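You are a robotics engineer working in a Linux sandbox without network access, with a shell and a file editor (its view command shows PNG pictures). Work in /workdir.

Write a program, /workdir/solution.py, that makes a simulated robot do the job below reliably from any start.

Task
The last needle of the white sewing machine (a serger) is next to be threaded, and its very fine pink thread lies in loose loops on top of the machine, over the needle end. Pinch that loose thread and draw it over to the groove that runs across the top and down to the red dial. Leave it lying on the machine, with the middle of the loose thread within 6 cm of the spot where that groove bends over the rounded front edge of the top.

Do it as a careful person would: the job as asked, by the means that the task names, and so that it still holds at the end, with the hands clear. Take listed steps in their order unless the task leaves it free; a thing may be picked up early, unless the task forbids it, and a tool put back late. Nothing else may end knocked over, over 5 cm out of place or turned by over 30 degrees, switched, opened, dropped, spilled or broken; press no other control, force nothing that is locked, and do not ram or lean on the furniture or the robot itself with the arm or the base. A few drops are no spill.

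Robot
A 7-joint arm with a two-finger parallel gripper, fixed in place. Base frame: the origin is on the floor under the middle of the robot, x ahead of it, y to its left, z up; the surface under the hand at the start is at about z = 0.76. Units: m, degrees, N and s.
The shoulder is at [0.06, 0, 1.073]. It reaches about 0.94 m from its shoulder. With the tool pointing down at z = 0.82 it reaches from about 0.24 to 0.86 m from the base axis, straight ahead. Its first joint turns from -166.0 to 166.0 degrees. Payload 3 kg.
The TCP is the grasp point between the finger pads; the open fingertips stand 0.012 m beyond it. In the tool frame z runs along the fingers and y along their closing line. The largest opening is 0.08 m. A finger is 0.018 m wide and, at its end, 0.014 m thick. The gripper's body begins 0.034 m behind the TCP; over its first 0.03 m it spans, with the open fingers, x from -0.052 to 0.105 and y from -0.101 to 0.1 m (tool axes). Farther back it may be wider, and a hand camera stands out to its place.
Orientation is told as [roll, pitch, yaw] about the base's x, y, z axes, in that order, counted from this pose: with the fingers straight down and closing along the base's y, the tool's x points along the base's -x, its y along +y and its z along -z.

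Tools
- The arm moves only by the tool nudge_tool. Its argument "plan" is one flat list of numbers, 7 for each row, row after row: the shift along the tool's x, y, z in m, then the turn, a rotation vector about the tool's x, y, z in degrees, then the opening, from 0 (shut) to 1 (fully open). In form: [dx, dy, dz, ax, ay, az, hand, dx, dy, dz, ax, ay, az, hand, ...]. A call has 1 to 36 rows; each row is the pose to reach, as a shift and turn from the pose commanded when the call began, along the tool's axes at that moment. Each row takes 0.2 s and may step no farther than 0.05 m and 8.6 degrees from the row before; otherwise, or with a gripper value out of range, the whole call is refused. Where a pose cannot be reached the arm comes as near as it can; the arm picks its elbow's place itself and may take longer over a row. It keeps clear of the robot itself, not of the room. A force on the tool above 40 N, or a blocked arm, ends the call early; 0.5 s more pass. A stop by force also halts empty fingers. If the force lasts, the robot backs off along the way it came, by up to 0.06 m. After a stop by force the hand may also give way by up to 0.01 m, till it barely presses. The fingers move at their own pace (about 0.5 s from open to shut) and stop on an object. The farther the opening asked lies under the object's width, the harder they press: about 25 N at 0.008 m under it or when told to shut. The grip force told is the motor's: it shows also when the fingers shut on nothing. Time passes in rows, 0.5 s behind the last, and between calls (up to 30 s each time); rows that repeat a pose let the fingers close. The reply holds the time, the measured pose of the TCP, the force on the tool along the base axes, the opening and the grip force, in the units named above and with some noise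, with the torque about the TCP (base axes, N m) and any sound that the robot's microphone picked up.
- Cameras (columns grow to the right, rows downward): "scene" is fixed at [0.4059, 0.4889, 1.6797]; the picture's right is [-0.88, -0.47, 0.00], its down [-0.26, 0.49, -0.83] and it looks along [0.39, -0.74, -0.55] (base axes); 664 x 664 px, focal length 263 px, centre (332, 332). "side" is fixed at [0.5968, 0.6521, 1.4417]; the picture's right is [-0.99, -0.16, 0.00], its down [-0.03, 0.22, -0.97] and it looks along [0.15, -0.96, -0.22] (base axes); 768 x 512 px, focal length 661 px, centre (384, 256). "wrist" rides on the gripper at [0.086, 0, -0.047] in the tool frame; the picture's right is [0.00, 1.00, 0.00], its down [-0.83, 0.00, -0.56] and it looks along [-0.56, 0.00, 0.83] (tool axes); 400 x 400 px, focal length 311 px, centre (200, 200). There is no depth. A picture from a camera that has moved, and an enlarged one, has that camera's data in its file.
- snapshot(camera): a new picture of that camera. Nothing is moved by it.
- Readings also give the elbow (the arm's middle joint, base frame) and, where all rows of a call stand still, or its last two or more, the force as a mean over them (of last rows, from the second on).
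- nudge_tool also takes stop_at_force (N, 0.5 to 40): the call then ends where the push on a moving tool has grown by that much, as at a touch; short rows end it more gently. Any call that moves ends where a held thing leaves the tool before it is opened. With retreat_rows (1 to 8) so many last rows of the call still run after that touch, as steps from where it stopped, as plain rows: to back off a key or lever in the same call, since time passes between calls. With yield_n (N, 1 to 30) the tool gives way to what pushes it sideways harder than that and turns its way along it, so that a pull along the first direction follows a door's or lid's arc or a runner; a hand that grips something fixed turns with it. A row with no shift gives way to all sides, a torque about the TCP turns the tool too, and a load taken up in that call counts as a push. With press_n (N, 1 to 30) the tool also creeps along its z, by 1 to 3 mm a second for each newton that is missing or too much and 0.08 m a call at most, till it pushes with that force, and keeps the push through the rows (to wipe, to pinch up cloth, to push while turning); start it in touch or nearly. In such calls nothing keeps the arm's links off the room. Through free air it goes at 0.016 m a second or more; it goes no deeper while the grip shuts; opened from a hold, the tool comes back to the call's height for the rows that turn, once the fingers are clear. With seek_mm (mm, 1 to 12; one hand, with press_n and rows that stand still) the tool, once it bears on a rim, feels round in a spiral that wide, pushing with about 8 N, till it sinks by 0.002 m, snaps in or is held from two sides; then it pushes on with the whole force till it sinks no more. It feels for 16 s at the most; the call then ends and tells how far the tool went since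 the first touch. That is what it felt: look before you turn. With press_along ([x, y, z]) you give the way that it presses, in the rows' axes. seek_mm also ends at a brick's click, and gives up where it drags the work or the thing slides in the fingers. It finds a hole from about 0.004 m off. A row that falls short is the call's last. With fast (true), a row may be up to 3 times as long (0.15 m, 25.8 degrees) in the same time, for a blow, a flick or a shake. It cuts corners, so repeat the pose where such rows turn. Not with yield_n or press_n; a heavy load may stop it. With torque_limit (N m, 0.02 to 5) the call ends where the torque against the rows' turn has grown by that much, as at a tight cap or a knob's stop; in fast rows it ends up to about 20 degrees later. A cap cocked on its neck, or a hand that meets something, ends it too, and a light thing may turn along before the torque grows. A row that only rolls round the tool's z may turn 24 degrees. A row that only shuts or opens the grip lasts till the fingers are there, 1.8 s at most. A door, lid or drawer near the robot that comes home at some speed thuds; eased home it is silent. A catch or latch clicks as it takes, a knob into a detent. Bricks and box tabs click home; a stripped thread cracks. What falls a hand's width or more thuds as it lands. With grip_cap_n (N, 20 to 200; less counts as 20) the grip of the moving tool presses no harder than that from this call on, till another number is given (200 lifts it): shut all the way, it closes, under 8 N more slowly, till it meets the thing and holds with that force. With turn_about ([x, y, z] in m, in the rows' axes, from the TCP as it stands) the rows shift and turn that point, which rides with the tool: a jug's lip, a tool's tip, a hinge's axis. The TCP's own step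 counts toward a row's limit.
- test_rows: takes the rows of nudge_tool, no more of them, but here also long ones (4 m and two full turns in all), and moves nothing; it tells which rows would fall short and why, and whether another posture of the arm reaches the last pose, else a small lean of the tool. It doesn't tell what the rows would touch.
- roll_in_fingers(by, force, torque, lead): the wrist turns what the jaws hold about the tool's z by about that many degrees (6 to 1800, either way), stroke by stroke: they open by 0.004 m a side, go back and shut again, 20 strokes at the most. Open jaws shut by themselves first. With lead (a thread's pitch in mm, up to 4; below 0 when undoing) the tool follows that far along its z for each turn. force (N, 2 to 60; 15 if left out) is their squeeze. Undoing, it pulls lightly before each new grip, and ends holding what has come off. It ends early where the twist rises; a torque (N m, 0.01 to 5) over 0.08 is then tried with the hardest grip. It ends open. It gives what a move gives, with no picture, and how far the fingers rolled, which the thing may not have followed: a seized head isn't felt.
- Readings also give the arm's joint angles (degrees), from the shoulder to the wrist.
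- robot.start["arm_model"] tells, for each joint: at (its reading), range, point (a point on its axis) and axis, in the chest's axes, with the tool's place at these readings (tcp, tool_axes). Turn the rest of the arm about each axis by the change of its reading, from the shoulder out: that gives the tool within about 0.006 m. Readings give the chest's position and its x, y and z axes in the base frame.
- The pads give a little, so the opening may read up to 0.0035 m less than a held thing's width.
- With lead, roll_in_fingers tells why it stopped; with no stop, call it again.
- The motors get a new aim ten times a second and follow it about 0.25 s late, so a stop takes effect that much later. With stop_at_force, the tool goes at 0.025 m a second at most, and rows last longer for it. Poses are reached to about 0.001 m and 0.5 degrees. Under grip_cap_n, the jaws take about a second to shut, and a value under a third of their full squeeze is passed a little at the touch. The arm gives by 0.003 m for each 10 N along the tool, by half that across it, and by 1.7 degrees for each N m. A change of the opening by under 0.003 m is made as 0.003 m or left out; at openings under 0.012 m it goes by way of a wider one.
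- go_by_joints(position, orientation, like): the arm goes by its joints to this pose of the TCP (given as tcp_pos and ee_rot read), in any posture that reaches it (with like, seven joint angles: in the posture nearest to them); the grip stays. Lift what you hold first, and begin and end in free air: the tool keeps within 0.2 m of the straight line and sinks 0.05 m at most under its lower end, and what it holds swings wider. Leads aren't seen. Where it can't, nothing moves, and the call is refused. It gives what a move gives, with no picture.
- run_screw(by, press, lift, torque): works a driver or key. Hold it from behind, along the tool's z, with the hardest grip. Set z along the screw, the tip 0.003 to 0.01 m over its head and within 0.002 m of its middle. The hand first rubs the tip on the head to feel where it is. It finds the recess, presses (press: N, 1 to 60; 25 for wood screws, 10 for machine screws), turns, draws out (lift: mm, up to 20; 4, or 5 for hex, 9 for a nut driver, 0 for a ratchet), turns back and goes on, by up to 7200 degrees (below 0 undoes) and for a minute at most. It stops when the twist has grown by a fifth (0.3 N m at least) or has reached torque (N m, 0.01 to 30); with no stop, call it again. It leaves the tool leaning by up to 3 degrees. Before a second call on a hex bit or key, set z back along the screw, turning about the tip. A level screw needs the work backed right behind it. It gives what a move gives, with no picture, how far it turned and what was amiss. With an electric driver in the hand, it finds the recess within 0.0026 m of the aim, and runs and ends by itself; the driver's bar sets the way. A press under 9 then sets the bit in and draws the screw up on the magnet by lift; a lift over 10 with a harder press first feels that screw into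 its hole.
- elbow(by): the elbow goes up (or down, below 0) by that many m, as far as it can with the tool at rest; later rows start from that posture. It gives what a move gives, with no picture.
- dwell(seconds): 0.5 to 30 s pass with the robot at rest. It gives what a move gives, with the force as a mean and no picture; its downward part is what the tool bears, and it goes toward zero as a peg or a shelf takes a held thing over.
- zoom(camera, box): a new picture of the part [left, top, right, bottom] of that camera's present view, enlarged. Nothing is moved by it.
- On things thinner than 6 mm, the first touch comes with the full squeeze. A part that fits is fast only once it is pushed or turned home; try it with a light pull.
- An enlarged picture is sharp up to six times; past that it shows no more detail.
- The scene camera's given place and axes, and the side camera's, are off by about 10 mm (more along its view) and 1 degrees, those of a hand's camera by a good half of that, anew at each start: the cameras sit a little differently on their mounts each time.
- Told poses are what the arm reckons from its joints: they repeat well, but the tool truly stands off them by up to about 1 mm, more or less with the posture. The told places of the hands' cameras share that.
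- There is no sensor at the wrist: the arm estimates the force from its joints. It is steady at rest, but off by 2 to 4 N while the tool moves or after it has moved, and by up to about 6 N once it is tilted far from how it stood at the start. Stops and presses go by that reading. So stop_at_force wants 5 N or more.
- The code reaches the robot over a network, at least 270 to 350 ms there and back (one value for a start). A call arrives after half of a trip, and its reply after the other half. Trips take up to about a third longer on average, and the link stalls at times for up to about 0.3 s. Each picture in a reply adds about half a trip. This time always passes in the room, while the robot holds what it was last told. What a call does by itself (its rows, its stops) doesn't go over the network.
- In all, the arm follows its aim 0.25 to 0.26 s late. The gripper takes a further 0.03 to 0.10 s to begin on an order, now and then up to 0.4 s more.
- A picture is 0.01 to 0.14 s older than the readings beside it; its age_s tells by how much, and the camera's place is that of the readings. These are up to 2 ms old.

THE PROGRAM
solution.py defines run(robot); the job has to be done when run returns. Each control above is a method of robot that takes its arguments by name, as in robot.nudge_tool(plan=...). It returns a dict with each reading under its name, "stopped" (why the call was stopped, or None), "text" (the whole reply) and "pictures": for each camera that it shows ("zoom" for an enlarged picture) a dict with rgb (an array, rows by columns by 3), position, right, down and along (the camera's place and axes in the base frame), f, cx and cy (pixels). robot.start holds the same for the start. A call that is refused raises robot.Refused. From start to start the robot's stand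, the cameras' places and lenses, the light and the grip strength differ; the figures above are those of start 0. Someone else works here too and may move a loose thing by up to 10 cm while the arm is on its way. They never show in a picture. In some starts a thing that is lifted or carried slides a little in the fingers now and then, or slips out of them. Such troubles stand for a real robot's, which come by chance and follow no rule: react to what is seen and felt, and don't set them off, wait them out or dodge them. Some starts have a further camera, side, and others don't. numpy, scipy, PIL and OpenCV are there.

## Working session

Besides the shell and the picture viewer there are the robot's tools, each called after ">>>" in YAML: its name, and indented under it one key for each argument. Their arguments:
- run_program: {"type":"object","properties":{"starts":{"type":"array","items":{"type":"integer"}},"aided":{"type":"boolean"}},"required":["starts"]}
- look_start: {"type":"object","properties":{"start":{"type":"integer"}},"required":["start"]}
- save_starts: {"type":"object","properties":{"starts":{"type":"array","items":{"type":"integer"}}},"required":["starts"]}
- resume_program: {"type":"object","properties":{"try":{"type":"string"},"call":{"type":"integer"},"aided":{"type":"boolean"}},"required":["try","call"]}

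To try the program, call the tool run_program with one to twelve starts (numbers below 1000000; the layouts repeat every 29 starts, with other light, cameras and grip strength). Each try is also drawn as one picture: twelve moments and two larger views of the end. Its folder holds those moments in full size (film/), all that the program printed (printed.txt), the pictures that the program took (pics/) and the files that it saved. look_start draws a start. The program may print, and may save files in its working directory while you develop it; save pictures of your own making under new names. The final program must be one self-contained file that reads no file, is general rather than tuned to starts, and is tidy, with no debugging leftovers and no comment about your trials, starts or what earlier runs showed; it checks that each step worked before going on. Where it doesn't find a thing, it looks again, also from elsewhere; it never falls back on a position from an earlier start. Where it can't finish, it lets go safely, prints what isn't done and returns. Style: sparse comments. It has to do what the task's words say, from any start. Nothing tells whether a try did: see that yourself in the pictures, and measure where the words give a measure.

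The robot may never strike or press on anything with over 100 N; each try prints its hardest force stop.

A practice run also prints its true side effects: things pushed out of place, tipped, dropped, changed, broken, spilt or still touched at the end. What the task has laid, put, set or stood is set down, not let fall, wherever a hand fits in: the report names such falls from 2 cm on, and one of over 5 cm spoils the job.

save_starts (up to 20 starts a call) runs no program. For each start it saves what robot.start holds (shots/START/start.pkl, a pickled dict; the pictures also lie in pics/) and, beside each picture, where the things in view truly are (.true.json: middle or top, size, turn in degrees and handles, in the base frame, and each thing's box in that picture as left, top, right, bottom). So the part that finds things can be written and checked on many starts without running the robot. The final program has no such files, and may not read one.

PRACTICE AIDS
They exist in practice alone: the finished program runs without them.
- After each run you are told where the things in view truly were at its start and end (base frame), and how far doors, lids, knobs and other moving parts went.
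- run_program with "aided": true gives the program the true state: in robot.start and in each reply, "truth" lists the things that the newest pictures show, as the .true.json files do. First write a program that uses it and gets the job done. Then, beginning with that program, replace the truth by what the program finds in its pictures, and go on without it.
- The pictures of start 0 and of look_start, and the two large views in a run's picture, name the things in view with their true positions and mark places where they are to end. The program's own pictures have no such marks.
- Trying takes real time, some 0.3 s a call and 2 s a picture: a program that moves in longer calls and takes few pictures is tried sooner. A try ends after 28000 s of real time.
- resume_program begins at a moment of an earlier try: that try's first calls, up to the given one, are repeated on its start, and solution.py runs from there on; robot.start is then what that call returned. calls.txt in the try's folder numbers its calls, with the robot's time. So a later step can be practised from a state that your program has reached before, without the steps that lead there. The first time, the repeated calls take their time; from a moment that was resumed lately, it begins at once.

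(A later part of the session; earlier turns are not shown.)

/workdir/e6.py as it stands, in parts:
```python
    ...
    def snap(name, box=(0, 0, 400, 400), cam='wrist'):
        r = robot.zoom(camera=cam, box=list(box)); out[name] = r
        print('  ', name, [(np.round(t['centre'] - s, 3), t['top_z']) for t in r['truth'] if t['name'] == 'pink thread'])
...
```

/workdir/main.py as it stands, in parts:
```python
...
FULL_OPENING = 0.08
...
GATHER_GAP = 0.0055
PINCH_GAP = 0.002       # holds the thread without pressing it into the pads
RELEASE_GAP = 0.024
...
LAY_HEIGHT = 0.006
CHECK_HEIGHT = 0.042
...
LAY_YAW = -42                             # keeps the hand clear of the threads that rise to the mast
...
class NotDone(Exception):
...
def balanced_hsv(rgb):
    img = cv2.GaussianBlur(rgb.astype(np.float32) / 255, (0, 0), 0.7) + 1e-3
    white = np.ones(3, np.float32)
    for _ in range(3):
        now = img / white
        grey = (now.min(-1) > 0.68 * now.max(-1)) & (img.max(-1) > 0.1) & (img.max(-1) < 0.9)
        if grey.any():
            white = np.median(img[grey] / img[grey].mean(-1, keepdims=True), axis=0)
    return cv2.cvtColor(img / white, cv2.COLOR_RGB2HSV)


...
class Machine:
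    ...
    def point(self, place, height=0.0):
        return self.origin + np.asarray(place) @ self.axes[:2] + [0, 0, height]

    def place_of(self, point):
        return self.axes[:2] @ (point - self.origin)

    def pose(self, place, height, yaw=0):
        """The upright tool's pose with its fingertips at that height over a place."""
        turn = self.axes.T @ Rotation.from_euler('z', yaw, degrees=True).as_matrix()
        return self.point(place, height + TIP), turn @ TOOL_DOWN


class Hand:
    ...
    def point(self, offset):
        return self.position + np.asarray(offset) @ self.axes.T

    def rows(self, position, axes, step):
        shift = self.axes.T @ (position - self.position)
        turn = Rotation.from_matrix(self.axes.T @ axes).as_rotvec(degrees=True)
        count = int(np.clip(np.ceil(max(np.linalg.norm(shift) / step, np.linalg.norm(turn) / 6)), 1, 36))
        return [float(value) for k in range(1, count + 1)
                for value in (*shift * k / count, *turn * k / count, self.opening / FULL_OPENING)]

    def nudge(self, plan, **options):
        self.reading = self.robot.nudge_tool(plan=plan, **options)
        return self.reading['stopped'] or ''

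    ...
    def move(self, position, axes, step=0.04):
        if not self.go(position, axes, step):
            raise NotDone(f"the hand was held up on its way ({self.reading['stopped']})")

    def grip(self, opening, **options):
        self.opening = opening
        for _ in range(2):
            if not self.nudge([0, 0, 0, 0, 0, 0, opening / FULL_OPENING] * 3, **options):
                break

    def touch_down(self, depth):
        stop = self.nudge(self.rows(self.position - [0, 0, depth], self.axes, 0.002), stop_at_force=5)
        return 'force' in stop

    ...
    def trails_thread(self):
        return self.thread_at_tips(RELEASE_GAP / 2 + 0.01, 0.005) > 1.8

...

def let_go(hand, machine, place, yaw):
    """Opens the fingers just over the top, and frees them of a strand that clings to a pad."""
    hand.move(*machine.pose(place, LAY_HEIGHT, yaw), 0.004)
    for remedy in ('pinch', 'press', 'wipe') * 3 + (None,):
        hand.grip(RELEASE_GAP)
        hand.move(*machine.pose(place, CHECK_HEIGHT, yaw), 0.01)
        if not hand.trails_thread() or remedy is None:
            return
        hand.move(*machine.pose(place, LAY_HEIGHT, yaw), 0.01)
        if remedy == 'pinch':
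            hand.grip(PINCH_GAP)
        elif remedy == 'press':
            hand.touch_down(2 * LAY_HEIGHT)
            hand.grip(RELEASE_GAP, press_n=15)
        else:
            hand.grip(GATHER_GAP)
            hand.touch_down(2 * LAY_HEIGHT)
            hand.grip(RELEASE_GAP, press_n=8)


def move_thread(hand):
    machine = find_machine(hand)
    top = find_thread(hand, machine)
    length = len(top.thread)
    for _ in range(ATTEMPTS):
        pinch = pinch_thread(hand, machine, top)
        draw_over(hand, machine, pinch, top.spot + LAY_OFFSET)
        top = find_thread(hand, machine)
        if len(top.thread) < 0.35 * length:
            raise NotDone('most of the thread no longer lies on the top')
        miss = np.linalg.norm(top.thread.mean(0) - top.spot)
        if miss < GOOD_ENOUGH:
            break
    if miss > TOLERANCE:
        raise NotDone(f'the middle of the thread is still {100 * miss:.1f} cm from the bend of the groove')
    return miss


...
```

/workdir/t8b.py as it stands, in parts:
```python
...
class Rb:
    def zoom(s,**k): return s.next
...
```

View /workdir/pics/a.png

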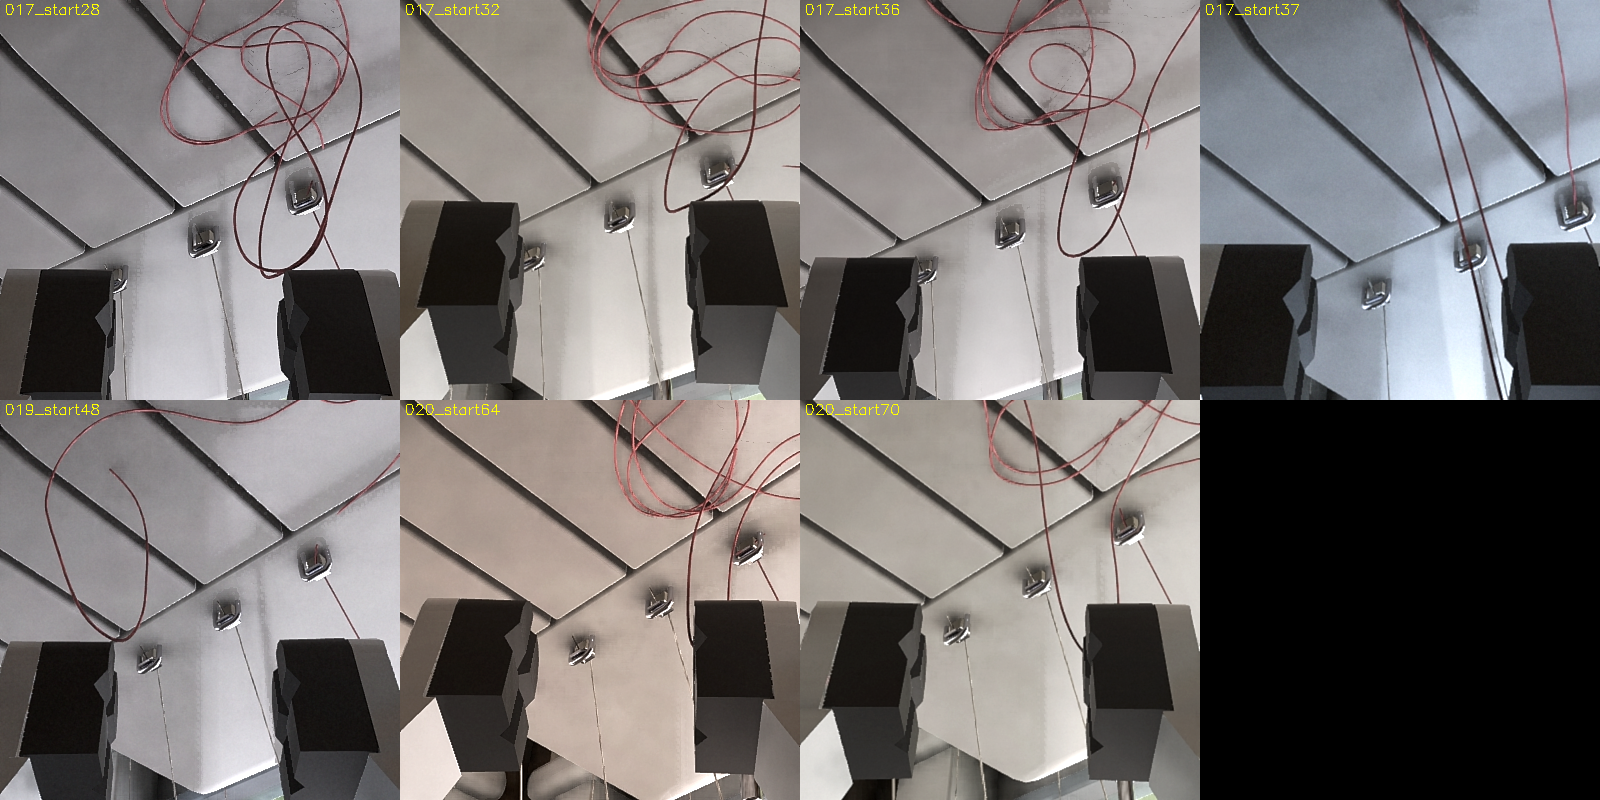

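```bash
cd /workdir && cat > e12.py <<'EOF'


def run(robot):
    def thing(r, n): return [t for t in r['truth'] if t['name'] == n][0]
    class Rb:
        def __getattr__(s, n): return getattr(robot, n)
    rb = Rb(); snap = robot.snapshot(camera='wrist'); rb.start = dict(robot.dwell(seconds=0.5), pictures=snap['pictures'])
    h = Hand(rb); h.opening = RELEASE_GAP
    m = Machine(np.array(thing(snap, 'serger')['centre']) + [-0.105, 0.03, 0.0697], [0, 1])
    q = m.place_of(h.position); yaw = LAY_YAW
    def state():
        r = robot.zoom(camera='wrist', box=[100, 200, 300, 400]); t = thing(r, 'pink thread')
        return np.round(np.array(t['centre']) - m.origin, 3).tolist(), round(t['top_z'] - m.origin[2], 3)
    def slide(dx, dy, f, n=6):
        h.nudge([v for k in range(1, n + 1) for v in (dx * k / n, dy * k / n, 0, 0, 0, 0, h.opening / FULL_OPENING)], press_n=f)
    print('start', q.round(3), state())
    for r in SEQ:
        h.move(*m.pose(q, LAY_HEIGHT, yaw), 0.01)
        if r == 'shut':
            h.grip(0.0)
        if r == 'shut200':
            h.grip(0.0, grip_cap_n=200)
        if r == 'pinch':
            h.grip(PINCH_GAP)
        if r.startswith('slide'):
            d = dict(xp=(0.015, 0), xm=(-0.015, 0), yp=(0, 0.015), ym=(0, -0.015))[r[5:7]]
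            h.move(h.point([-d[0] / 2, -d[1] / 2, 0]), h.axes)
            h.touch_down(2 * LAY_HEIGHT); slide(*d, 8)
        if r == 'press25':
            h.touch_down(2 * LAY_HEIGHT); h.grip(RELEASE_GAP, press_n=28); h.grip(RELEASE_GAP, press_n=28)
        if r == 'wide':
            h.grip(0.06)
        if r == 'shake':
            h.move(*m.pose(q, 0.03, yaw), 0.01)
            o = h.opening / FULL_OPENING
            h.nudge([v for z in (-0.04, -0.04, 0.015, 0.015, -0.04, -0.04, 0.015, 0.015, 0, 0) for v in (0, 0, z, 0, 0, 0, o)], fast=True)
        if r.startswith('tilt'):
            ang = dict(p=20, m=-20)[r[4]]
            p, a = m.pose(q, 0.01, yaw); a = a @ Rotation.from_euler('y', ang, degrees=True).as_matrix()
            h.move(p, a, 0.01); h.touch_down(0.02); h.grip(RELEASE_GAP, press_n=10)
            h.move(p, a, 0.01)
        h.grip(RELEASE_GAP)
        h.move(*m.pose(q, CHECK_HEIGHT, yaw), 0.01)
        s = state(); print(r, s, h.reading['force'])
        if s[1] < 0.02: break
    h.move(*m.pose((0.0, 0.0), 0.06, -42)) if s[1] < 0.02 else None
    robot.zoom(camera='wrist', box=[0, 380, 20, 400])
EOF
(cat main.py e12.py; echo "SEQ=['shut','shake','wide','press25','slidexp','slidexm','slideyp','slideym','tiltp','tiltm','shut200']") > solution.py
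```

```text
(no output)
```

>>> resume_program:
  try: "021_start1001"
  call: 23
  aided: true

```text
start 1001: the program ran to its end; ended at 51 s after 10 calls; force stops 0; side effects: none; picture: runs/022_start1001/film.png
truly, at the start (base frame, m): pink thread middle [0.817, 0.005, 1.075]; serger middle [0.845, -0.102, 1.005], turned -90.0 degrees
truly, at the end (base frame, m): pink thread middle [0.807, -0.077, 1.075]; serger middle [0.845, -0.102, 1.005], turned -90.0 degrees; red tension dial middle [0.741, -0.072, 1.026], turned to -0.0 degrees (shut -60.0, open 60.0); green tension dial middle [0.741, -0.099, 1.026], turned to -0.0 degrees (shut -60.0, open 60.0); yellow tension dial middle [0.741, -0.125, 1.026], turned to -0.0 degrees (shut -60.0, open 60.0); blue tension dial middle [0.741, -0.151, 1.026], turned to -0.0 degrees (shut -60.0, open 60.0); mast thread middle [0.912, -0.088, 1.158]; mast thread middle [0.912, -0.134, 1.158]; mast thread middle [0.912, -0.179, 1.158]; needle air button middle [0.746, 0.06, 0.983], slid to -0.0 (shut 0.0, open 0.003); mast thread middle [0.912, -0.225, 1.158]; foot pressure dial middle [0.808, 0.107, 1.018], turned to -0.0 degrees (shut -60.0, open 60.0); feed thread middle [0.973, -0.09, 1.066]; feed thread middle [0.976, -0.155, 1.066]; presser foot middle [0.789, 0.014, 0.887], slid to -0.0002 (shut -0.001, open 0.005); feed thread middle [0.973, -0.22, 1.066]
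truly, parts that move: red tension dial turns from -60 (shut) to 60 (open) degrees: -0 at the start, -0 to -0 on the way, -0 at the end; green tension dial turns from -60 (shut) to 60 (open) degrees: -0 at the start, -0 to -0 on the way, -0 at the end; yellow tension dial turns from -60 (shut) to 60 (open) degrees: -0 at the start, -0 to -0 on the way, -0 at the end; blue tension dial turns from -60 (shut) to 60 (open) degrees: -0 at the start, -0 to -0 on the way, -0 at the end; needle air button slides from 0 (shut) to 3 (open) mm: -0 at the start, -0 to -0 on the way, -0 at the end; foot pressure dial turns from -60 (shut) to 60 (open) degrees: -0 at the start, -0 to -0 on the way, -0 at the end; foot lever turns from -8 (shut) to 36 (open) degrees: -0 at the start, -0.8 to -0 on the way, -0.8 at the end; presser foot slides from -1 (shut) to 5 (open) mm: -0 at the start, -0.2 to -0 on the way, -0.2 at the end
start [ 0.062 -0.018] ([0.067, -0.008, 0.004], np.float64(0.042))
shut ([0.067, -0.005, 0.0], np.float64(0.003)) [-1.3, -0.6, -1.7]
```

```bash
cd /workdir && (cat main.py e12.py; echo "SEQ=['shake','wide','press25','slidexp','slidexm','slideyp','slideym','tiltp','tiltm','shut']") > solution.py; for r in 020_start64 020_start70 019_start48 017_start28 017_start32 017_start36 017_start37; do echo $r $(sed -n 19,26p runs/$r/calls.txt | cut -d' ' -f1,4 | tr '\n' ' '); done
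```

```text
020_start64 19 zoom 20 nudge_tool 21 nudge_tool 22 nudge_tool 23 zoom 24 nudge_tool 25 nudge_tool 26 nudge_tool
020_start70 19 zoom 20 nudge_tool 21 nudge_tool 22 nudge_tool 23 zoom 24 nudge_tool 25 nudge_tool 26 nudge_tool
019_start48 19 zoom 20 nudge_tool 21 nudge_tool 22 nudge_tool 23 zoom 24 nudge_tool 25 nudge_tool 26 nudge_tool
017_start28 19 nudge_tool 20 nudge_tool 21 nudge_tool 22 zoom 23 nudge_tool 24 zoom 25 nudge_tool 26 zoom
017_start32 19 nudge_tool 20 nudge_tool 21 nudge_tool 22 zoom 23 nudge_tool 24 zoom 25 nudge_tool 26 zoom
017_start36 19 nudge_tool 20 nudge_tool 21 nudge_tool 22 zoom 23 nudge_tool 24 zoom 25 nudge_tool 26 zoom
017_start37 19 nudge_tool 20 nudge_tool 21 nudge_tool 22 zoom 23 nudge_tool 24 zoom 25 nudge_tool 26 zoom
```

>>> resume_program:
  try: "021_start1001"
  call: 23
  aided: true

```text
start 1001: the program crashed; ended at 73 s after 20 calls; force stops 0; side effects: left thread is still touched; picture: runs/023_start1001/film.png
truly, at the start (base frame, m): pink thread middle [0.817, 0.005, 1.075]; serger middle [0.845, -0.102, 1.005], turned -90.0 degrees
truly, at the end (base frame, m): pink thread middle [0.805, -0.081, 1.076]; serger middle [0.845, -0.102, 1.005], turned -90.0 degrees; green tension dial middle [0.741, -0.099, 1.026], turned to 0.0 degrees (shut -60.0, open 60.0); red tension dial middle [0.741, -0.072, 1.026], turned to 0.0 degrees (shut -60.0, open 60.0); yellow tension dial middle [0.741, -0.125, 1.026], turned to 0.0 degrees (shut -60.0, open 60.0); blue tension dial middle [0.741, -0.151, 1.026], turned to 0.0 degrees (shut -60.0, open 60.0); mast thread middle [0.912, -0.088, 1.158]; mast thread middle [0.912, -0.134, 1.158]; mast thread middle [0.912, -0.179, 1.158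]; feed thread middle [0.973, -0.09, 1.066]; mast thread middle [0.912, -0.225, 1.158]; feed thread middle [0.976, -0.155, 1.066]; needle air button middle [0.746, 0.06, 0.983], slid to -0.0 (shut 0.0, open 0.003); foot pressure dial middle [0.808, 0.107, 1.018], turned to 0.0 degrees (shut -60.0, open 60.0); feed thread middle [0.973, -0.22, 1.066]; presser foot middle [0.789, 0.014, 0.887], slid to -0.0003 (shut -0.001, open 0.005)
truly, parts that move: green tension dial turns from -60 (shut) to 60 (open) degrees: -0 at the start, -0 to -0 on the way, 0 at the end; red tension dial turns from -60 (shut) to 60 (open) degrees: -0 at the start, -0 to -0 on the way, 0 at the end; yellow tension dial turns from -60 (shut) to 60 (open) degrees: -0 at the start, -0 to -0 on the way, 0 at the end; blue tension dial turns from -60 (shut) to 60 (open) degrees: -0 at the start, -0 to -0 on the way, 0 at the end; needle air button slides from 0 (shut) to 3 (open) mm: -0 at the start, -0 to -0 on the way, -0 at the end; foot pressure dial turns from -60 (shut) to 60 (open) degrees: -0 at the start, -0 to -0 on the way, 0 at the end; presser foot slides from -1 (shut) to 5 (open) mm: -0.1 at the start, -0.3 to -0.1 on the way, -0.3 at the end
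start [ 0.062 -0.018] ([0.067, -0.008, 0.004], np.float64(0.042))
shake ([0.066, -0.009, 0.004], np.float64(0.042)) [-0.6, 0.2, -1.3]
wide ([0.066, -0.009, 0.004], np.float64(0.042)) [-1.3, 0.3, -0.7]
Traceback (most recent call last):
  File "solution.py", line 494, in run
    h.move(*m.pose(q, CHECK_HEIGHT, yaw), 0.01)
    ~~~~~~^^^^^^^^^^^^^^^^^^^^^^^^^^^^^^^^^^^^^
  File "solution.py", line 221, in move
    raise NotDone(f"the hand was held up on its way ({self.reading['stopped']})")
<run_path>.NotDone: the hand was held up on its way (None)
```

```bash
cd /workdir && python3 - <<'EOF'
s=open('main.py').read()
a="""        for _ in range(3):
            if 'left the tool' not in self.nudge(self.rows(position, axes, step), **options):
                break
        return np.linalg.norm(self.position - position) < 0.012
"""
b="""        for _ in range(3):
            stop = self.nudge(self.rows(position, axes, step), **options)
            arrived = np.linalg.norm(self.position - position) < 0.012
            if (arrived or stop) and 'left the tool' not in stop:
                break
        return arrived
"""
assert a in s; open('main.py','w').write(s.replace(a,b))
EOF
(cat main.py e12.py; echo "SEQ=['press25','slidexp','slidexm','slideyp','slideym','tiltp','tiltm','shut']") > solution.py
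```

```text
(no output)
```

>>> resume_program:
  try: "021_start1001"
  call: 23
  aided: true

```text
start 1001: the program ran to its end; ended at 130 s after 62 calls; force stops 0; side effects: none; picture: runs/024_start1001/film.png
truly, at the start (base frame, m): pink thread middle [0.817, 0.005, 1.075]; serger middle [0.845, -0.102, 1.005], turned -90.0 degrees
truly, at the end (base frame, m): pink thread middle [0.812, -0.077, 1.074]; serger middle [0.845, -0.102, 1.005], turned -90.0 degrees; red tension dial middle [0.741, -0.072, 1.026], turned to 0.0 degrees (shut -60.0, open 60.0); green tension dial middle [0.741, -0.099, 1.026], turned to 0.0 degrees (shut -60.0, open 60.0); yellow tension dial middle [0.741, -0.125, 1.026], turned to 0.0 degrees (shut -60.0, open 60.0); blue tension dial middle [0.741, -0.151, 1.026], turned to 0.0 degrees (shut -60.0, open 60.0); mast thread middle [0.912, -0.088, 1.158]; mast thread middle [0.912, -0.134, 1.158]; mast thread middle [0.912, -0.179, 1.158]; needle air button middle [0.746, 0.06, 0.983], slid to -0.0 (shut 0.0, open 0.003); mast thread middle [0.912, -0.225, 1.158]; foot pressure dial middle [0.808, 0.107, 1.018], turned to 0.0 degrees (shut -60.0, open 60.0); feed thread middle [0.973, -0.09, 1.066]; feed thread middle [0.976, -0.155, 1.066]; presser foot middle [0.789, 0.014, 0.886], slid to -0.0005 (shut -0.001, open 0.005); feed thread middle [0.973, -0.22, 1.066]
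truly, parts that move: green tension dial turns from -60 (shut) to 60 (open) degrees: -0 at the start, -0 to -0 on the way, 0 at the end; red tension dial turns from -60 (shut) to 60 (open) degrees: -0 at the start, -0 to -0 on the way, 0 at the end; yellow tension dial turns from -60 (shut) to 60 (open) degrees: -0 at the start, -0 to -0 on the way, 0 at the end; blue tension dial turns from -60 (shut) to 60 (open) degrees: -0 at the start, -0 to -0 on the way, 0 at the end; needle air button slides from 0 (shut) to 3 (open) mm: -0 at the start, -0 to -0 on the way, -0 at the end; foot pressure dial turns from -60 (shut) to 60 (open) degrees: -0 at the start, -0 to -0 on the way, 0 at the end; presser foot slides from -1 (shut) to 5 (open) mm: -0.1 at the start, -0.5 to -0.1 on the way, -0.5 at the end
start [ 0.062 -0.018] ([0.067, -0.008, 0.004], np.float64(0.042))
press25 ([0.067, -0.008, 0.004], np.float64(0.042)) [-0.9, -0.6, -2.2]
slidexp ([0.061, -0.002, 0.003], np.float64(0.037)) [-2.3, -2.4, -1.2]
slidexm ([0.067, -0.009, 0.003], np.float64(0.037)) [-0.8, -0.9, -0.7]
slideyp ([0.073, -0.004, 0.003], np.float64(0.037)) [-0.1, -0.2, -0.3]
slideym ([0.071, -0.007, 0.003], np.float64(0.036)) [-1.3, 0.2, -1.3]
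tiltp ([0.072, -0.007, 0.003], np.float64(0.035)) [-0.8, 0.2, -1.2]
tiltm ([0.072, -0.007, 0.003], np.float64(0.042)) [-0.7, -0.7, -1.6]
shut ([0.072, -0.005, -0.001], np.float64(0.003)) [-0.4, -0.4, -1.1]
```

```bash
cd /workdir && sed -i 's/^    h.move(\*m.pose((0.0, 0.0), 0.06, -42)) if s\[1\] < 0.02 else None/    if s[1] < 0.02: h.move(*m.pose((0.0, 0.05), 0.1, -42)); h.go(*m.pose((-0.3, 0.25), 0.25, -120))/' e12.py && (cat main.py e12.py; echo "SEQ=['shut','shut','pinch','shut']") > solution.py
```

```text
(no output)
```

>>> resume_program:
  try: "020_start64"
  call: 23
  aided: true

```text
start 64: the program ran to its end; ended at 68 s after 16 calls; force stops 0; side effects: none; picture: runs/025_start64/film.png
truly, at the start (base frame, m): pink thread middle [0.817, 0.005, 1.075]; serger middle [0.845, -0.102, 1.005], turned -90.0 degrees
truly, at the end (base frame, m): pink thread middle [0.816, -0.079, 1.075]; serger middle [0.845, -0.102, 1.005], turned -90.0 degrees
truly, parts that move: red tension dial turns from -60 (shut) to 60 (open) degrees: -0 at the start, -0 to -0 on the way, -0 at the end; green tension dial turns from -60 (shut) to 60 (open) degrees: -0 at the start, -0 to -0 on the way, -0 at the end; yellow tension dial turns from -60 (shut) to 60 (open) degrees: -0 at the start, -0 to -0 on the way, -0 at the end; blue tension dial turns from -60 (shut) to 60 (open) degrees: -0 at the start, -0 to -0 on the way, -0 at the end; needle air button slides from 0 (shut) to 3 (open) mm: -0 at the start, -0 to -0 on the way, -0 at the end; foot pressure dial turns from -60 (shut) to 60 (open) degrees: -0 at the start, -0 to -0 on the way, -0 at the end; presser foot slides from -1 (shut) to 5 (open) mm: -0 at the start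, -0.2 to -0 on the way, -0.2 at the end; foot lever turns from -8 (shut) to 36 (open) degrees: -0 at the start, -0.8 to -0 on the way, -0.8 at the end
start [ 0.064 -0.016] ([0.075, -0.001, 0.004], np.float64(0.042))
shut ([0.075, -0.001, 0.004], np.float64(0.042)) [-1.3, -0.4, 0.6]
shut ([0.076, -0.007, 0.0], np.float64(0.003)) [-0.6, 0.1, 0.9]
```

>>> resume_program:
  try: "020_start70"
  call: 23
  aided: true

```text
start 70: the program ran to its end; ended at 56 s after 11 calls; force stops 0; side effects: none; picture: runs/026_start70/film.png
truly, at the start (base frame, m): pink thread middle [0.817, 0.005, 1.075]; serger middle [0.846, -0.102, 1.005], turned -90.0 degrees
truly, at the end (base frame, m): pink thread middle [0.817, -0.077, 1.075]; serger middle [0.846, -0.102, 1.005], turned -90.0 degrees
truly, parts that move: red tension dial turns from -60 (shut) to 60 (open) degrees: -0 at the start, -0 to -0 on the way, 0 at the end; green tension dial turns from -60 (shut) to 60 (open) degrees: -0 at the start, -0 to -0 on the way, 0 at the end; yellow tension dial turns from -60 (shut) to 60 (open) degrees: -0 at the start, -0 to -0 on the way, 0 at the end; blue tension dial turns from -60 (shut) to 60 (open) degrees: -0 at the start, -0 to -0 on the way, 0 at the end; needle air button slides from 0 (shut) to 3 (open) mm: -0 at the start, -0 to -0 on the way, -0 at the end; foot pressure dial turns from -60 (shut) to 60 (open) degrees: -0 at the start, -0 to -0 on the way, -0 at the end; presser foot slides from -1 (shut) to 5 (open) mm: -0 at the start, -0.1 to -0 on the way, -0.1 at the end; foot lever turns from -8 (shut) to 36 (open) degrees: -0 at the start, -0.8 to -0 on the way, -0.8 at the end
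start [ 0.065 -0.016] ([0.069, 0.008, 0.004], np.float64(0.042))
shut ([0.076, -0.005, 0.0], np.float64(0.011)) [0.8, -0.5, -1.3]
```

>>> resume_program:
  try: "019_start48"
  call: 23
  aided: true

```text
start 48: the program ran to its end; ended at 55 s after 11 calls; force stops 0; side effects: none; picture: runs/027_start48/film.png
truly, at the start (base frame, m): pink thread middle [0.767, 0.105, 1.075]; serger middle [0.796, -0.002, 1.005], turned -90.0 degrees
truly, at the end (base frame, m): pink thread middle [0.756, 0.066, 1.074]; serger middle [0.796, -0.002, 1.005], turned -90.0 degrees
truly, parts that move: red tension dial turns from -60 (shut) to 60 (open) degrees: -0 at the start, -0 to -0 on the way, 0 at the end; green tension dial turns from -60 (shut) to 60 (open) degrees: -0 at the start, -0 to -0 on the way, 0 at the end; yellow tension dial turns from -60 (shut) to 60 (open) degrees: -0 at the start, -0 to -0 on the way, 0 at the end; blue tension dial turns from -60 (shut) to 60 (open) degrees: -0 at the start, -0 to -0 on the way, 0 at the end; needle air button slides from 0 (shut) to 3 (open) mm: -0 at the start, -0 to -0 on the way, -0 at the end; foot pressure dial turns from -60 (shut) to 60 (open) degrees: -0 at the start, -0 to -0 on the way, -0 at the end; presser foot slides from -1 (shut) to 5 (open) mm: -0 at the start, -0.2 to -0 on the way, -0.2 at the end; foot lever turns from -8 (shut) to 36 (open) degrees: -0 at the start, -0.7 to -0 on the way, -0.7 at the end
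start [ 0.059 -0.019] ([0.063, 0.039, 0.003], np.float64(0.042))
shut ([0.065, 0.038, -0.001], np.float64(0.003)) [-1.3, -0.6, -0.2]
```

>>> resume_program:
  try: "017_start28"
  call: 22
  aided: true

```text
start 28: the program ran to its end; ended at 52 s after 11 calls; force stops 0; side effects: none; picture: runs/028_start28/film.png
truly, at the start (base frame, m): pink thread middle [0.767, 0.055, 1.075]; serger middle [0.796, -0.052, 1.005], turned -90.0 degrees
truly, at the end (base frame, m): pink thread middle [0.751, -0.024, 1.075]; serger middle [0.796, -0.052, 1.005], turned -90.0 degrees
truly, parts that move: red tension dial turns from -60 (shut) to 60 (open) degrees: -0 at the start, -0 to -0 on the way, 0 at the end; green tension dial turns from -60 (shut) to 60 (open) degrees: -0 at the start, -0 to -0 on the way, 0 at the end; yellow tension dial turns from -60 (shut) to 60 (open) degrees: -0 at the start, -0 to -0 on the way, 0 at the end; blue tension dial turns from -60 (shut) to 60 (open) degrees: -0 at the start, -0 to -0 on the way, 0 at the end; needle air button slides from 0 (shut) to 3 (open) mm: -0 at the start, -0 to -0 on the way, -0 at the end; foot pressure dial turns from -60 (shut) to 60 (open) degrees: -0 at the start, -0 to -0 on the way, 0 at the end; presser foot slides from -1 (shut) to 5 (open) mm: -0 at the start, -0.1 to -0 on the way, -0.1 at the end; foot lever turns from -8 (shut) to 36 (open) degrees: -0 at the start, -0.7 to -0 on the way, -0.7 at the end
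start [ 0.058 -0.017] ([0.061, 0.0, 0.003], np.float64(0.026))
shut ([0.06, -0.002, 0.0], np.float64(0.003)) [1.2, -0.6, -0.1]
```

>>> resume_program:
  try: "017_start32"
  call: 22
  aided: true

```text
start 32: the program ran to its end; ended at 84 s after 26 calls; force stops 0; side effects: none; picture: runs/029_start32/film.png
truly, at the start (base frame, m): pink thread middle [0.817, 0.005, 1.075]; serger middle [0.845, -0.102, 1.005], turned -90.0 degrees
truly, at the end (base frame, m): pink thread middle [0.806, -0.07, 1.074]; serger middle [0.845, -0.102, 1.005], turned -90.0 degrees
truly, parts that move: red tension dial turns from -60 (shut) to 60 (open) degrees: -0 at the start, -0 to -0 on the way, 0 at the end; green tension dial turns from -60 (shut) to 60 (open) degrees: -0 at the start, -0 to -0 on the way, 0 at the end; yellow tension dial turns from -60 (shut) to 60 (open) degrees: -0 at the start, -0 to -0 on the way, 0 at the end; blue tension dial turns from -60 (shut) to 60 (open) degrees: -0 at the start, -0 to -0 on the way, 0 at the end; needle air button slides from 0 (shut) to 3 (open) mm: -0 at the start, -0 to -0 on the way, -0 at the end; foot pressure dial turns from -60 (shut) to 60 (open) degrees: -0 at the start, -0 to -0 on the way, -0 at the end; stitch width dial turns from -60 (shut) to 60 (open) degrees: 0 at the start, 0 to 0 on the way, 0 at the end; presser foot slides from -1 (shut) to 5 (open) mm: -0 at the start, -0.3 to -0 on the way, -0.3 at the end
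start [ 0.059 -0.015] ([0.069, 0.003, 0.002], np.float64(0.027))
shut ([0.07, 0.002, 0.004], np.float64(0.04)) [-0.6, 2.3, -0.1]
shut ([0.072, 0.004, 0.004], np.float64(0.041)) [-1.1, 1.4, -0.2]
pinch ([0.071, 0.005, 0.004], np.float64(0.04)) [-1.1, 1.4, -0.4]
shut ([0.066, 0.002, -0.001], np.float64(0.003)) [0.1, 1.1, -0.8]
```

>>> resume_program:
  try: "017_start36"
  call: 22
  aided: true

```text
start 36: the program ran to its end; ended at 50 s after 11 calls; force stops 0; side effects: none; picture: runs/030_start36/film.png
truly, at the start (base frame, m): pink thread middle [0.767, 0.105, 1.075]; serger middle [0.796, -0.002, 1.005], turned -90.0 degrees
truly, at the end (base frame, m): pink thread middle [0.746, 0.032, 1.075]; serger middle [0.796, -0.002, 1.005], turned -90.0 degrees
truly, parts that move: red tension dial turns from -60 (shut) to 60 (open) degrees: -0 at the start, -0 to -0 on the way, -0 at the end; green tension dial turns from -60 (shut) to 60 (open) degrees: -0 at the start, -0 to -0 on the way, -0 at the end; yellow tension dial turns from -60 (shut) to 60 (open) degrees: -0 at the start, -0 to -0 on the way, -0 at the end; blue tension dial turns from -60 (shut) to 60 (open) degrees: -0 at the start, -0 to -0 on the way, -0 at the end; needle air button slides from 0 (shut) to 3 (open) mm: -0 at the start, -0 to -0 on the way, -0 at the end; foot pressure dial turns from -60 (shut) to 60 (open) degrees: -0 at the start, -0 to -0 on the way, -0 at the end; stitch width dial turns from -60 (shut) to 60 (open) degrees: 0 at the start, 0 to 0 on the way, 0 at the end; presser foot slides from -1 (shut) to 5 (open) mm: -0 at the start, -0.1 to -0 on the way, -0.1 at the end
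start [ 0.06  -0.016] ([0.058, 0.001, 0.002], np.float64(0.025))
shut ([0.055, 0.004, 0.0], np.float64(0.003)) [-0.7, -1.2, -0.8]
```

>>> resume_program:
  try: "017_start37"
  call: 22
  aided: true

```text
start 37: the program ran to its end; ended at 59 s after 16 calls; force stops 0; side effects: none; picture: runs/031_start37/film.png
truly, at the start (base frame, m): pink thread middle [0.767, 0.055, 1.075]; serger middle [0.795, -0.052, 1.005], turned -90.0 degrees
truly, at the end (base frame, m): pink thread middle [0.706, -0.022, 0.893]; serger middle [0.795, -0.052, 1.005], turned -90.0 degrees
truly, parts that move: red tension dial turns from -60 (shut) to 60 (open) degrees: -0 at the start, -0 to -0 on the way, 0 at the end; green tension dial turns from -60 (shut) to 60 (open) degrees: -0 at the start, -0 to -0 on the way, -0 at the end; yellow tension dial turns from -60 (shut) to 60 (open) degrees: -0 at the start, -0 to -0 on the way, 0 at the end; blue tension dial turns from -60 (shut) to 60 (open) degrees: -0 at the start, -0 to -0 on the way, 0 at the end; needle air button slides from 0 (shut) to 3 (open) mm: -0 at the start, -0 to -0 on the way, -0 at the end; foot pressure dial turns from -60 (shut) to 60 (open) degrees: -0 at the start, -0 to -0 on the way, -0 at the end; presser foot slides from -1 (shut) to 5 (open) mm: -0 at the start, -0.1 to -0 on the way, -0.1 at the end; foot lever turns from -8 (shut) to 36 (open) degrees: -0 at the start, -0.6 to -0 on the way, -0.6 at the end
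start [ 0.044 -0.017] ([0.03, -0.004, -0.039], np.float64(0.045))
shut ([0.031, -0.005, -0.03], np.float64(0.06)) [1.0, -2.3, -3.1]
shut ([0.016, 0.0, -0.182], np.float64(0.003)) [0.3, -1.2, -2.8]
```

```bash
cd /workdir && python3 - <<'EOF'
s=open('main.py').read()
i=s.index('def let_go('); j=s.index('def move_thread(')
s=s[:i]+'''def let_go(hand, machine, place, yaw):
    """Opens the fingers just over the top, and frees them of a strand that clings to a pad."""
    for remedy in (None,) + ('pinch', 'squeeze', 'press', 'squeeze', 'wipe', 'squeeze') * 3:
        hand.move(*machine.pose(place, LAY_HEIGHT, yaw), 0.005)
        if remedy == 'pinch':
            hand.grip(PINCH_GAP)
        elif remedy == 'squeeze':
            hand.grip(0)
        elif remedy == 'press':
            hand.touch_down(2 * LAY_HEIGHT)
            hand.grip(RELEASE_GAP, press_n=15)
        elif remedy == 'wipe':
            hand.grip(GATHER_GAP)
            hand.touch_down(2 * LAY_HEIGHT)
            hand.grip(RELEASE_GAP, press_n=8)
        hand.grip(RELEASE_GAP)
        hand.move(*machine.pose(place, CHECK_HEIGHT, yaw), 0.01)
        if not hand.trails_thread():
            return
    raise NotDone('a strand still clings to a finger')


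'''+s[j:]
open('main.py','w').write(s)
EOF
cat main.py harness.py > solution.py
```

```text
(no output)
```

>>> run_program:
  starts: [1001,72,73,74,75,76,77,78,79,80,81,82]
  aided: true

```text
start 1001: the program ran to its end; ended at 50 s after 30 calls; force stops 0; side effects: none; picture: runs/032_start1001/film.png
truly, at the start (base frame, m): pink thread middle [0.817, 0.005, 1.075]; serger middle [0.845, -0.102, 1.005], turned -90.0 degrees
truly, at the end (base frame, m): pink thread middle [0.809, -0.077, 1.075]; serger middle [0.845, -0.102, 1.005], turned -90.0 degrees
truly, parts that move: red tension dial turns from -60 (shut) to 60 (open) degrees: -0 at the start, -0 to -0 on the way, -0 at the end; green tension dial turns from -60 (shut) to 60 (open) degrees: -0 at the start, -0 to -0 on the way, -0 at the end; yellow tension dial turns from -60 (shut) to 60 (open) degrees: -0 at the start, -0 to -0 on the way, -0 at the end; blue tension dial turns from -60 (shut) to 60 (open) degrees: -0 at the start, -0 to -0 on the way, -0 at the end; needle air button slides from 0 (shut) to 3 (open) mm: -0 at the start, -0 to -0 on the way, -0 at the end; foot pressure dial turns from -60 (shut) to 60 (open) degrees: -0 at the start, -0 to -0 on the way, 0 at the end; presser foot slides from -1 (shut) to 5 (open) mm: -0 at the start, -0.1 to -0 on the way, -0.1 at the end; foot lever turns from -8 (shut) to 36 (open) degrees: -0 at the start, -0.7 to -0 on the way, -0.7 at the end
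Done: the middle of the thread lies 3.1 cm from the bend of the groove.

start 72: the program ran to its end; ended at 47 s after 30 calls; force stops 0; side effects: none; picture: runs/032_start72/film.png
truly, at the start (base frame, m): pink thread middle [0.767, 0.055, 1.075]; serger middle [0.796, -0.052, 1.005], turned -90.0 degrees
truly, at the end (base frame, m): pink thread middle [0.757, -0.007, 1.075]; serger middle [0.796, -0.052, 1.005], turned -90.0 degrees
truly, parts that move: red tension dial turns from -60 (shut) to 60 (open) degrees: -0 at the start, -0 to -0 on the way, -0 at the end; green tension dial turns from -60 (shut) to 60 (open) degrees: -0 at the start, -0 to -0 on the way, -0 at the end; yellow tension dial turns from -60 (shut) to 60 (open) degrees: -0 at the start, -0 to -0 on the way, -0 at the end; blue tension dial turns from -60 (shut) to 60 (open) degrees: -0 at the start, -0 to -0 on the way, -0 at the end; needle air button slides from 0 (shut) to 3 (open) mm: -0 at the start, -0 to -0 on the way, -0 at the end; foot pressure dial turns from -60 (shut) to 60 (open) degrees: -0 at the start, -0 to -0 on the way, 0 at the end; presser foot slides from -1 (shut) to 5 (open) mm: -0 at the start, -0.1 to -0 on the way, -0.1 at the end; foot lever turns from -8 (shut) to 36 (open) degrees: -0 at the start, -0.6 to -0 on the way, -0.6 at the end
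Done: the middle of the thread lies 4.4 cm from the bend of the groove.

start 73: the program ran to its end; ended at 78 s after 40 calls; force stops 0; side effects: none; picture: runs/032_start73/film.png
truly, at the start (base frame, m): pink thread middle [0.817, 0.005, 1.075]; serger middle [0.846, -0.102, 1.005], turned -90.0 degrees
truly, at the end (base frame, m): pink thread middle [0.808, -0.071, 1.075]; serger middle [0.846, -0.102, 1.005], turned -90.0 degrees
truly, parts that move: red tension dial turns from -60 (shut) to 60 (open) degrees: -0 at the start, -0 to -0 on the way, -0 at the end; green tension dial turns from -60 (shut) to 60 (open) degrees: -0 at the start, -0 to -0 on the way, -0 at the end; yellow tension dial turns from -60 (shut) to 60 (open) degrees: -0 at the start, -0 to -0 on the way, -0 at the end; blue tension dial turns from -60 (shut) to 60 (open) degrees: -0 at the start, -0 to -0 on the way, -0 at the end; needle air button slides from 0 (shut) to 3 (open) mm: -0 at the start, -0 to -0 on the way, -0 at the end; foot pressure dial turns from -60 (shut) to 60 (open) degrees: -0 at the start, -0 to -0 on the way, 0 at the end; foot lever turns from -8 (shut) to 36 (open) degrees: -0 at the start, -1.5 to -0 on the way, -1.5 at the end; presser foot slides from -1 (shut) to 5 (open) mm: -0 at the start, -0.2 to -0 on the way, -0.2 at the end
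Done: the middle of the thread lies 3.4 cm from the bend of the groove.

start 74: the program ran to its end; ended at 51 s after 30 calls; force stops 0; side effects: none; picture: runs/032_start74/film.png
truly, at the start (base frame, m): pink thread middle [0.767, 0.105, 1.075]; serger middle [0.796, -0.002, 1.005], turned -90.0 degrees
truly, at the end (base frame, m): pink thread middle [0.764, 0.024, 1.075]; serger middle [0.796, -0.002, 1.005], turned -90.0 degrees
truly, parts that move: red tension dial turns from -60 (shut) to 60 (open) degrees: -0 at the start, -0 to -0 on the way, 0 at the end; green tension dial turns from -60 (shut) to 60 (open) degrees: -0 at the start, -0 to -0 on the way, 0 at the end; yellow tension dial turns from -60 (shut) to 60 (open) degrees: -0 at the start, -0 to -0 on the way, 0 at the end; blue tension dial turns from -60 (shut) to 60 (open) degrees: -0 at the start, -0 to -0 on the way, 0 at the end; needle air button slides from 0 (shut) to 3 (open) mm: -0 at the start, -0 to -0 on the way, -0 at the end; foot pressure dial turns from -60 (shut) to 60 (open) degrees: -0 at the start, -0 to -0 on the way, 0 at the end; stitch width dial turns from -60 (shut) to 60 (open) degrees: 0 at the start, 0 to 0 on the way, -0 at the end; presser foot slides from -1 (shut) to 5 (open) mm: -0 at the start, -0.1 to -0 on the way, -0.1 at the end
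Done: the middle of the thread lies 3.6 cm from the bend of the groove.

start 75: the program ran to its end; ended at 49 s after 30 calls; force stops 0; side effects: none; picture: runs/032_start75/film.png
truly, at the start (base frame, m): pink thread middle [0.767, 0.055, 1.075]; serger middle [0.795, -0.052, 1.005], turned -90.0 degrees
truly, at the end (base frame, m): pink thread middle [0.761, -0.01, 1.075]; serger middle [0.795, -0.052, 1.005], turned -90.0 degrees
truly, parts that move: red tension dial turns from -60 (shut) to 60 (open) degrees: -0 at the start, -0 to -0 on the way, 0 at the end; green tension dial turns from -60 (shut) to 60 (open) degrees: -0 at the start, -0 to -0 on the way, 0 at the end; yellow tension dial turns from -60 (shut) to 60 (open) degrees: -0 at the start, -0 to -0 on the way, 0 at the end; blue tension dial turns from -60 (shut) to 60 (open) degrees: -0 at the start, -0 to -0 on the way, 0 at the end; needle air button slides from 0 (shut) to 3 (open) mm: -0 at the start, -0 to -0 on the way, -0 at the end; foot pressure dial turns from -60 (shut) to 60 (open) degrees: -0 at the start, -0 to -0 on the way, -0 at the end; stitch width dial turns from -60 (shut) to 60 (open) degrees: 0 at the start, 0 to 0 on the way, 0 at the end; presser foot slides from -1 (shut) to 5 (open) mm: -0 at the start, -0.1 to -0 on the way, -0.1 at the end
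Done: the middle of the thread lies 4.3 cm from the bend of the groove.

start 76: the program ran to its end; ended at 49 s after 30 calls; force stops 0; side effects: none; picture: runs/032_start76/film.png
truly, at the start (base frame, m): pink thread middle [0.817, 0.005, 1.075]; serger middle [0.846, -0.102, 1.005], turned -90.0 degrees
truly, at the end (base frame, m): pink thread middle [0.806, -0.074, 1.075]; serger middle [0.846, -0.102, 1.005], turned -90.0 degrees
truly, parts that move: red tension dial turns from -60 (shut) to 60 (open) degrees: -0 at the start, -0 to -0 on the way, 0 at the end; green tension dial turns from -60 (shut) to 60 (open) degrees: -0 at the start, -0 to -0 on the way, 0 at the end; yellow tension dial turns from -60 (shut) to 60 (open) degrees: -0 at the start, -0 to -0 on the way, 0 at the end; blue tension dial turns from -60 (shut) to 60 (open) degrees: -0 at the start, -0 to -0 on the way, 0 at the end; needle air button slides from 0 (shut) to 3 (open) mm: -0 at the start, -0 to -0 on the way, -0 at the end; foot pressure dial turns from -60 (shut) to 60 (open) degrees: -0 at the start, -0 to -0 on the way, 0 at the end; presser foot slides from -1 (shut) to 5 (open) mm: -0 at the start, -0.1 to -0 on the way, -0.1 at the end; foot lever turns from -8 (shut) to 36 (open) degrees: -0 at the start, -0.6 to -0 on the way, -0.6 at the end
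Done: the middle of the thread lies 3.3 cm from the bend of the groove.

start 77: the program ran to its end; ended at 52 s after 30 calls; force stops 0; side effects: none; picture: runs/032_start77/film.png
truly, at the start (base frame, m): pink thread middle [0.767, 0.105, 1.075]; serger middle [0.796, -0.002, 1.005], turned -90.0 degrees
truly, at the end (base frame, m): pink thread middle [0.761, 0.031, 1.075]; serger middle [0.796, -0.002, 1.005], turned -90.0 degrees
truly, parts that move: red tension dial turns from -60 (shut) to 60 (open) degrees: -0 at the start, -0 to -0 on the way, -0 at the end; green tension dial turns from -60 (shut) to 60 (open) degrees: -0 at the start, -0 to -0 on the way, -0 at the end; yellow tension dial turns from -60 (shut) to 60 (open) degrees: -0 at the start, -0 to -0 on the way, -0 at the end; blue tension dial turns from -60 (shut) to 60 (open) degrees: -0 at the start, -0 to -0 on the way, -0 at the end; needle air button slides from 0 (shut) to 3 (open) mm: -0 at the start, -0 to -0 on the way, -0 at the end; foot pressure dial turns from -60 (shut) to 60 (open) degrees: -0 at the start, -0 to -0 on the way, -0 at the end; needle bar slides from 0 (shut) to 25 (open) mm: 0 at the start, 0 to 0 on the way, 0 at the end; stitch width dial turns from -60 (shut) to 60 (open) degrees: 0 at the start, 0 to 0 on the way, 0 at the end
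Done: the middle of the thread lies 3.7 cm from the bend of the groove.

start 78: the program ran to its end; ended at 50 s after 30 calls; force stops 0; side effects: none; picture: runs/032_start78/film.png
truly, at the start (base frame, m): pink thread middle [0.767, 0.055, 1.075]; serger middle [0.795, -0.052, 1.005], turned -90.0 degrees
truly, at the end (base frame, m): pink thread middle [0.759, -0.027, 1.075]; serger middle [0.795, -0.052, 1.005], turned -90.0 degrees
truly, parts that move: red tension dial turns from -60 (shut) to 60 (open) degrees: -0 at the start, -0 to -0 on the way, -0 at the end; green tension dial turns from -60 (shut) to 60 (open) degrees: -0 at the start, -0 to -0 on the way, -0 at the end; yellow tension dial turns from -60 (shut) to 60 (open) degrees: -0 at the start, -0 to -0 on the way, -0 at the end; blue tension dial turns from -60 (shut) to 60 (open) degrees: -0 at the start, -0 to -0 on the way, -0 at the end; needle air button slides from 0 (shut) to 3 (open) mm: -0 at the start, -0 to -0 on the way, -0 at the end; foot pressure dial turns from -60 (shut) to 60 (open) degrees: -0 at the start, -0 to -0 on the way, 0 at the end; presser foot slides from -1 (shut) to 5 (open) mm: -0 at the start, -0.1 to -0 on the way, -0.1 at the end; foot lever turns from -8 (shut) to 36 (open) degrees: -0 at the start, -0.6 to -0 on the way, -0.6 at the end
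Done: the middle of the thread lies 3.1 cm from the bend of the groove.

start 79: the program ran to its end; ended at 51 s after 30 calls; force stops 0; side effects: none; picture: runs/032_start79/film.png
truly, at the start (base frame, m): pink thread middle [0.767, 0.105, 1.075]; serger middle [0.796, -0.002, 1.005], turned -90.0 degrees
truly, at the end (base frame, m): pink thread middle [0.761, 0.025, 1.075]; serger middle [0.796, -0.002, 1.005], turned -90.0 degrees
truly, parts that move: red tension dial turns from -60 (shut) to 60 (open) degrees: -0 at the start, -0 to -0 on the way, 0 at the end; green tension dial turns from -60 (shut) to 60 (open) degrees: -0 at the start, -0 to -0 on the way, 0 at the end; yellow tension dial turns from -60 (shut) to 60 (open) degrees: -0 at the start, -0 to -0 on the way, 0 at the end; blue tension dial turns from -60 (shut) to 60 (open) degrees: -0 at the start, -0 to -0 on the way, 0 at the end; needle air button slides from 0 (shut) to 3 (open) mm: -0 at the start, -0 to -0 on the way, -0 at the end; foot pressure dial turns from -60 (shut) to 60 (open) degrees: -0 at the start, -0 to -0 on the way, 0 at the end; presser foot slides from -1 (shut) to 5 (open) mm: -0 at the start, -0.1 to -0 on the way, -0.1 at the end; foot lever turns from -8 (shut) to 36 (open) degrees: -0 at the start, -0.6 to -0 on the way, -0.6 at the end
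Done: the middle of the thread lies 3.3 cm from the bend of the groove.

start 80: the program ran to its end; ended at 50 s after 30 calls; force stops 0; side effects: none; picture: runs/032_start80/film.png
truly, at the start (base frame, m): pink thread middle [0.767, 0.055, 1.075]; serger middle [0.795, -0.052, 1.005], turned -90.0 degrees
truly, at the end (base frame, m): pink thread middle [0.753, -0.024, 1.075]; serger middle [0.795, -0.052, 1.005], turned -90.0 degrees
truly, parts that move: red tension dial turns from -60 (shut) to 60 (open) degrees: -0 at the start, -0 to -0 on the way, -0 at the end; green tension dial turns from -60 (shut) to 60 (open) degrees: -0 at the start, -0 to -0 on the way, -0 at the end; yellow tension dial turns from -60 (shut) to 60 (open) degrees: -0 at the start, -0 to -0 on the way, -0 at the end; blue tension dial turns from -60 (shut) to 60 (open) degrees: -0 at the start, -0 to -0 on the way, -0 at the end; needle air button slides from 0 (shut) to 3 (open) mm: -0 at the start, -0 to -0 on the way, -0 at the end; foot pressure dial turns from -60 (shut) to 60 (open) degrees: -0 at the start, -0 to -0 on the way, -0 at the end; stitch width dial turns from -60 (shut) to 60 (open) degrees: 0 at the start, 0 to 0 on the way, 0 at the end; presser foot slides from -1 (shut) to 5 (open) mm: -0 at the start, -0.1 to -0 on the way, -0.1 at the end
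Done: the middle of the thread lies 2.6 cm from the bend of the groove.

start 81: the program ran to its end; ended at 47 s after 30 calls; force stops 0; side effects: none; picture: runs/032_start81/film.png
truly, at the start (base frame, m): pink thread middle [0.767, 0.055, 1.075]; serger middle [0.796, -0.052, 1.005], turned -90.0 degrees
truly, at the end (base frame, m): pink thread middle [0.761, -0.024, 1.075]; serger middle [0.796, -0.052, 1.005], turned -90.0 degrees
truly, parts that move: red tension dial turns from -60 (shut) to 60 (open) degrees: -0 at the start, -0 to -0 on the way, 0 at the end; green tension dial turns from -60 (shut) to 60 (open) degrees: -0 at the start, -0 to -0 on the way, 0 at the end; yellow tension dial turns from -60 (shut) to 60 (open) degrees: -0 at the start, -0 to -0 on the way, 0 at the end; blue tension dial turns from -60 (shut) to 60 (open) degrees: -0 at the start, -0 to -0 on the way, 0 at the end; needle air button slides from 0 (shut) to 3 (open) mm: -0 at the start, -0 to -0 on the way, -0 at the end; foot pressure dial turns from -60 (shut) to 60 (open) degrees: -0 at the start, -0 to -0 on the way, -0 at the end; stitch width dial turns from -60 (shut) to 60 (open) degrees: 0 at the start, 0 to 0 on the way, 0 at the end; presser foot slides from -1 (shut) to 5 (open) mm: -0 at the start, -0.1 to -0 on the way, -0.1 at the end
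Done: the middle of the thread lies 3.5 cm from the bend of the groove.

start 82: the program ran to its end; ended at 48 s after 30 calls; force stops 0; side effects: none; picture: runs/032_start82/film.png
truly, at the start (base frame, m): pink thread middle [0.767, 0.055, 1.075]; serger middle [0.796, -0.052, 1.005], turned -90.0 degrees
truly, at the end (base frame, m): pink thread middle [0.76, -0.029, 1.074]; serger middle [0.796, -0.052, 1.005], turned -90.0 degrees
truly, parts that move: red tension dial turns from -60 (shut) to 60 (open) degrees: -0 at the start, -0 to -0 on the way, 0 at the end; green tension dial turns from -60 (shut) to 60 (open) degrees: -0 at the start, -0 to -0 on the way, 0 at the end; yellow tension dial turns from -60 (shut) to 60 (open) degrees: -0 at the start, -0 to -0 on the way, 0 at the end; blue tension dial turns from -60 (shut) to 60 (open) degrees: -0 at the start, -0 to -0 on the way, 0 at the end; needle air button slides from 0 (shut) to 3 (open) mm: -0 at the start, -0 to -0 on the way, -0 at the end; foot pressure dial turns from -60 (shut) to 60 (open) degrees: -0 at the start, -0 to -0 on the way, 0 at the end; presser foot slides from -1 (shut) to 5 (open) mm: -0 at the start, -0.1 to -0 on the way, -0.1 at the end; foot lever turns from -8 (shut) to 36 (open) degrees: -0 at the start, -0.6 to -0 on the way, -0.6 at the end
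Done: the middle of the thread lies 3.4 cm from the bend of the groove.
```

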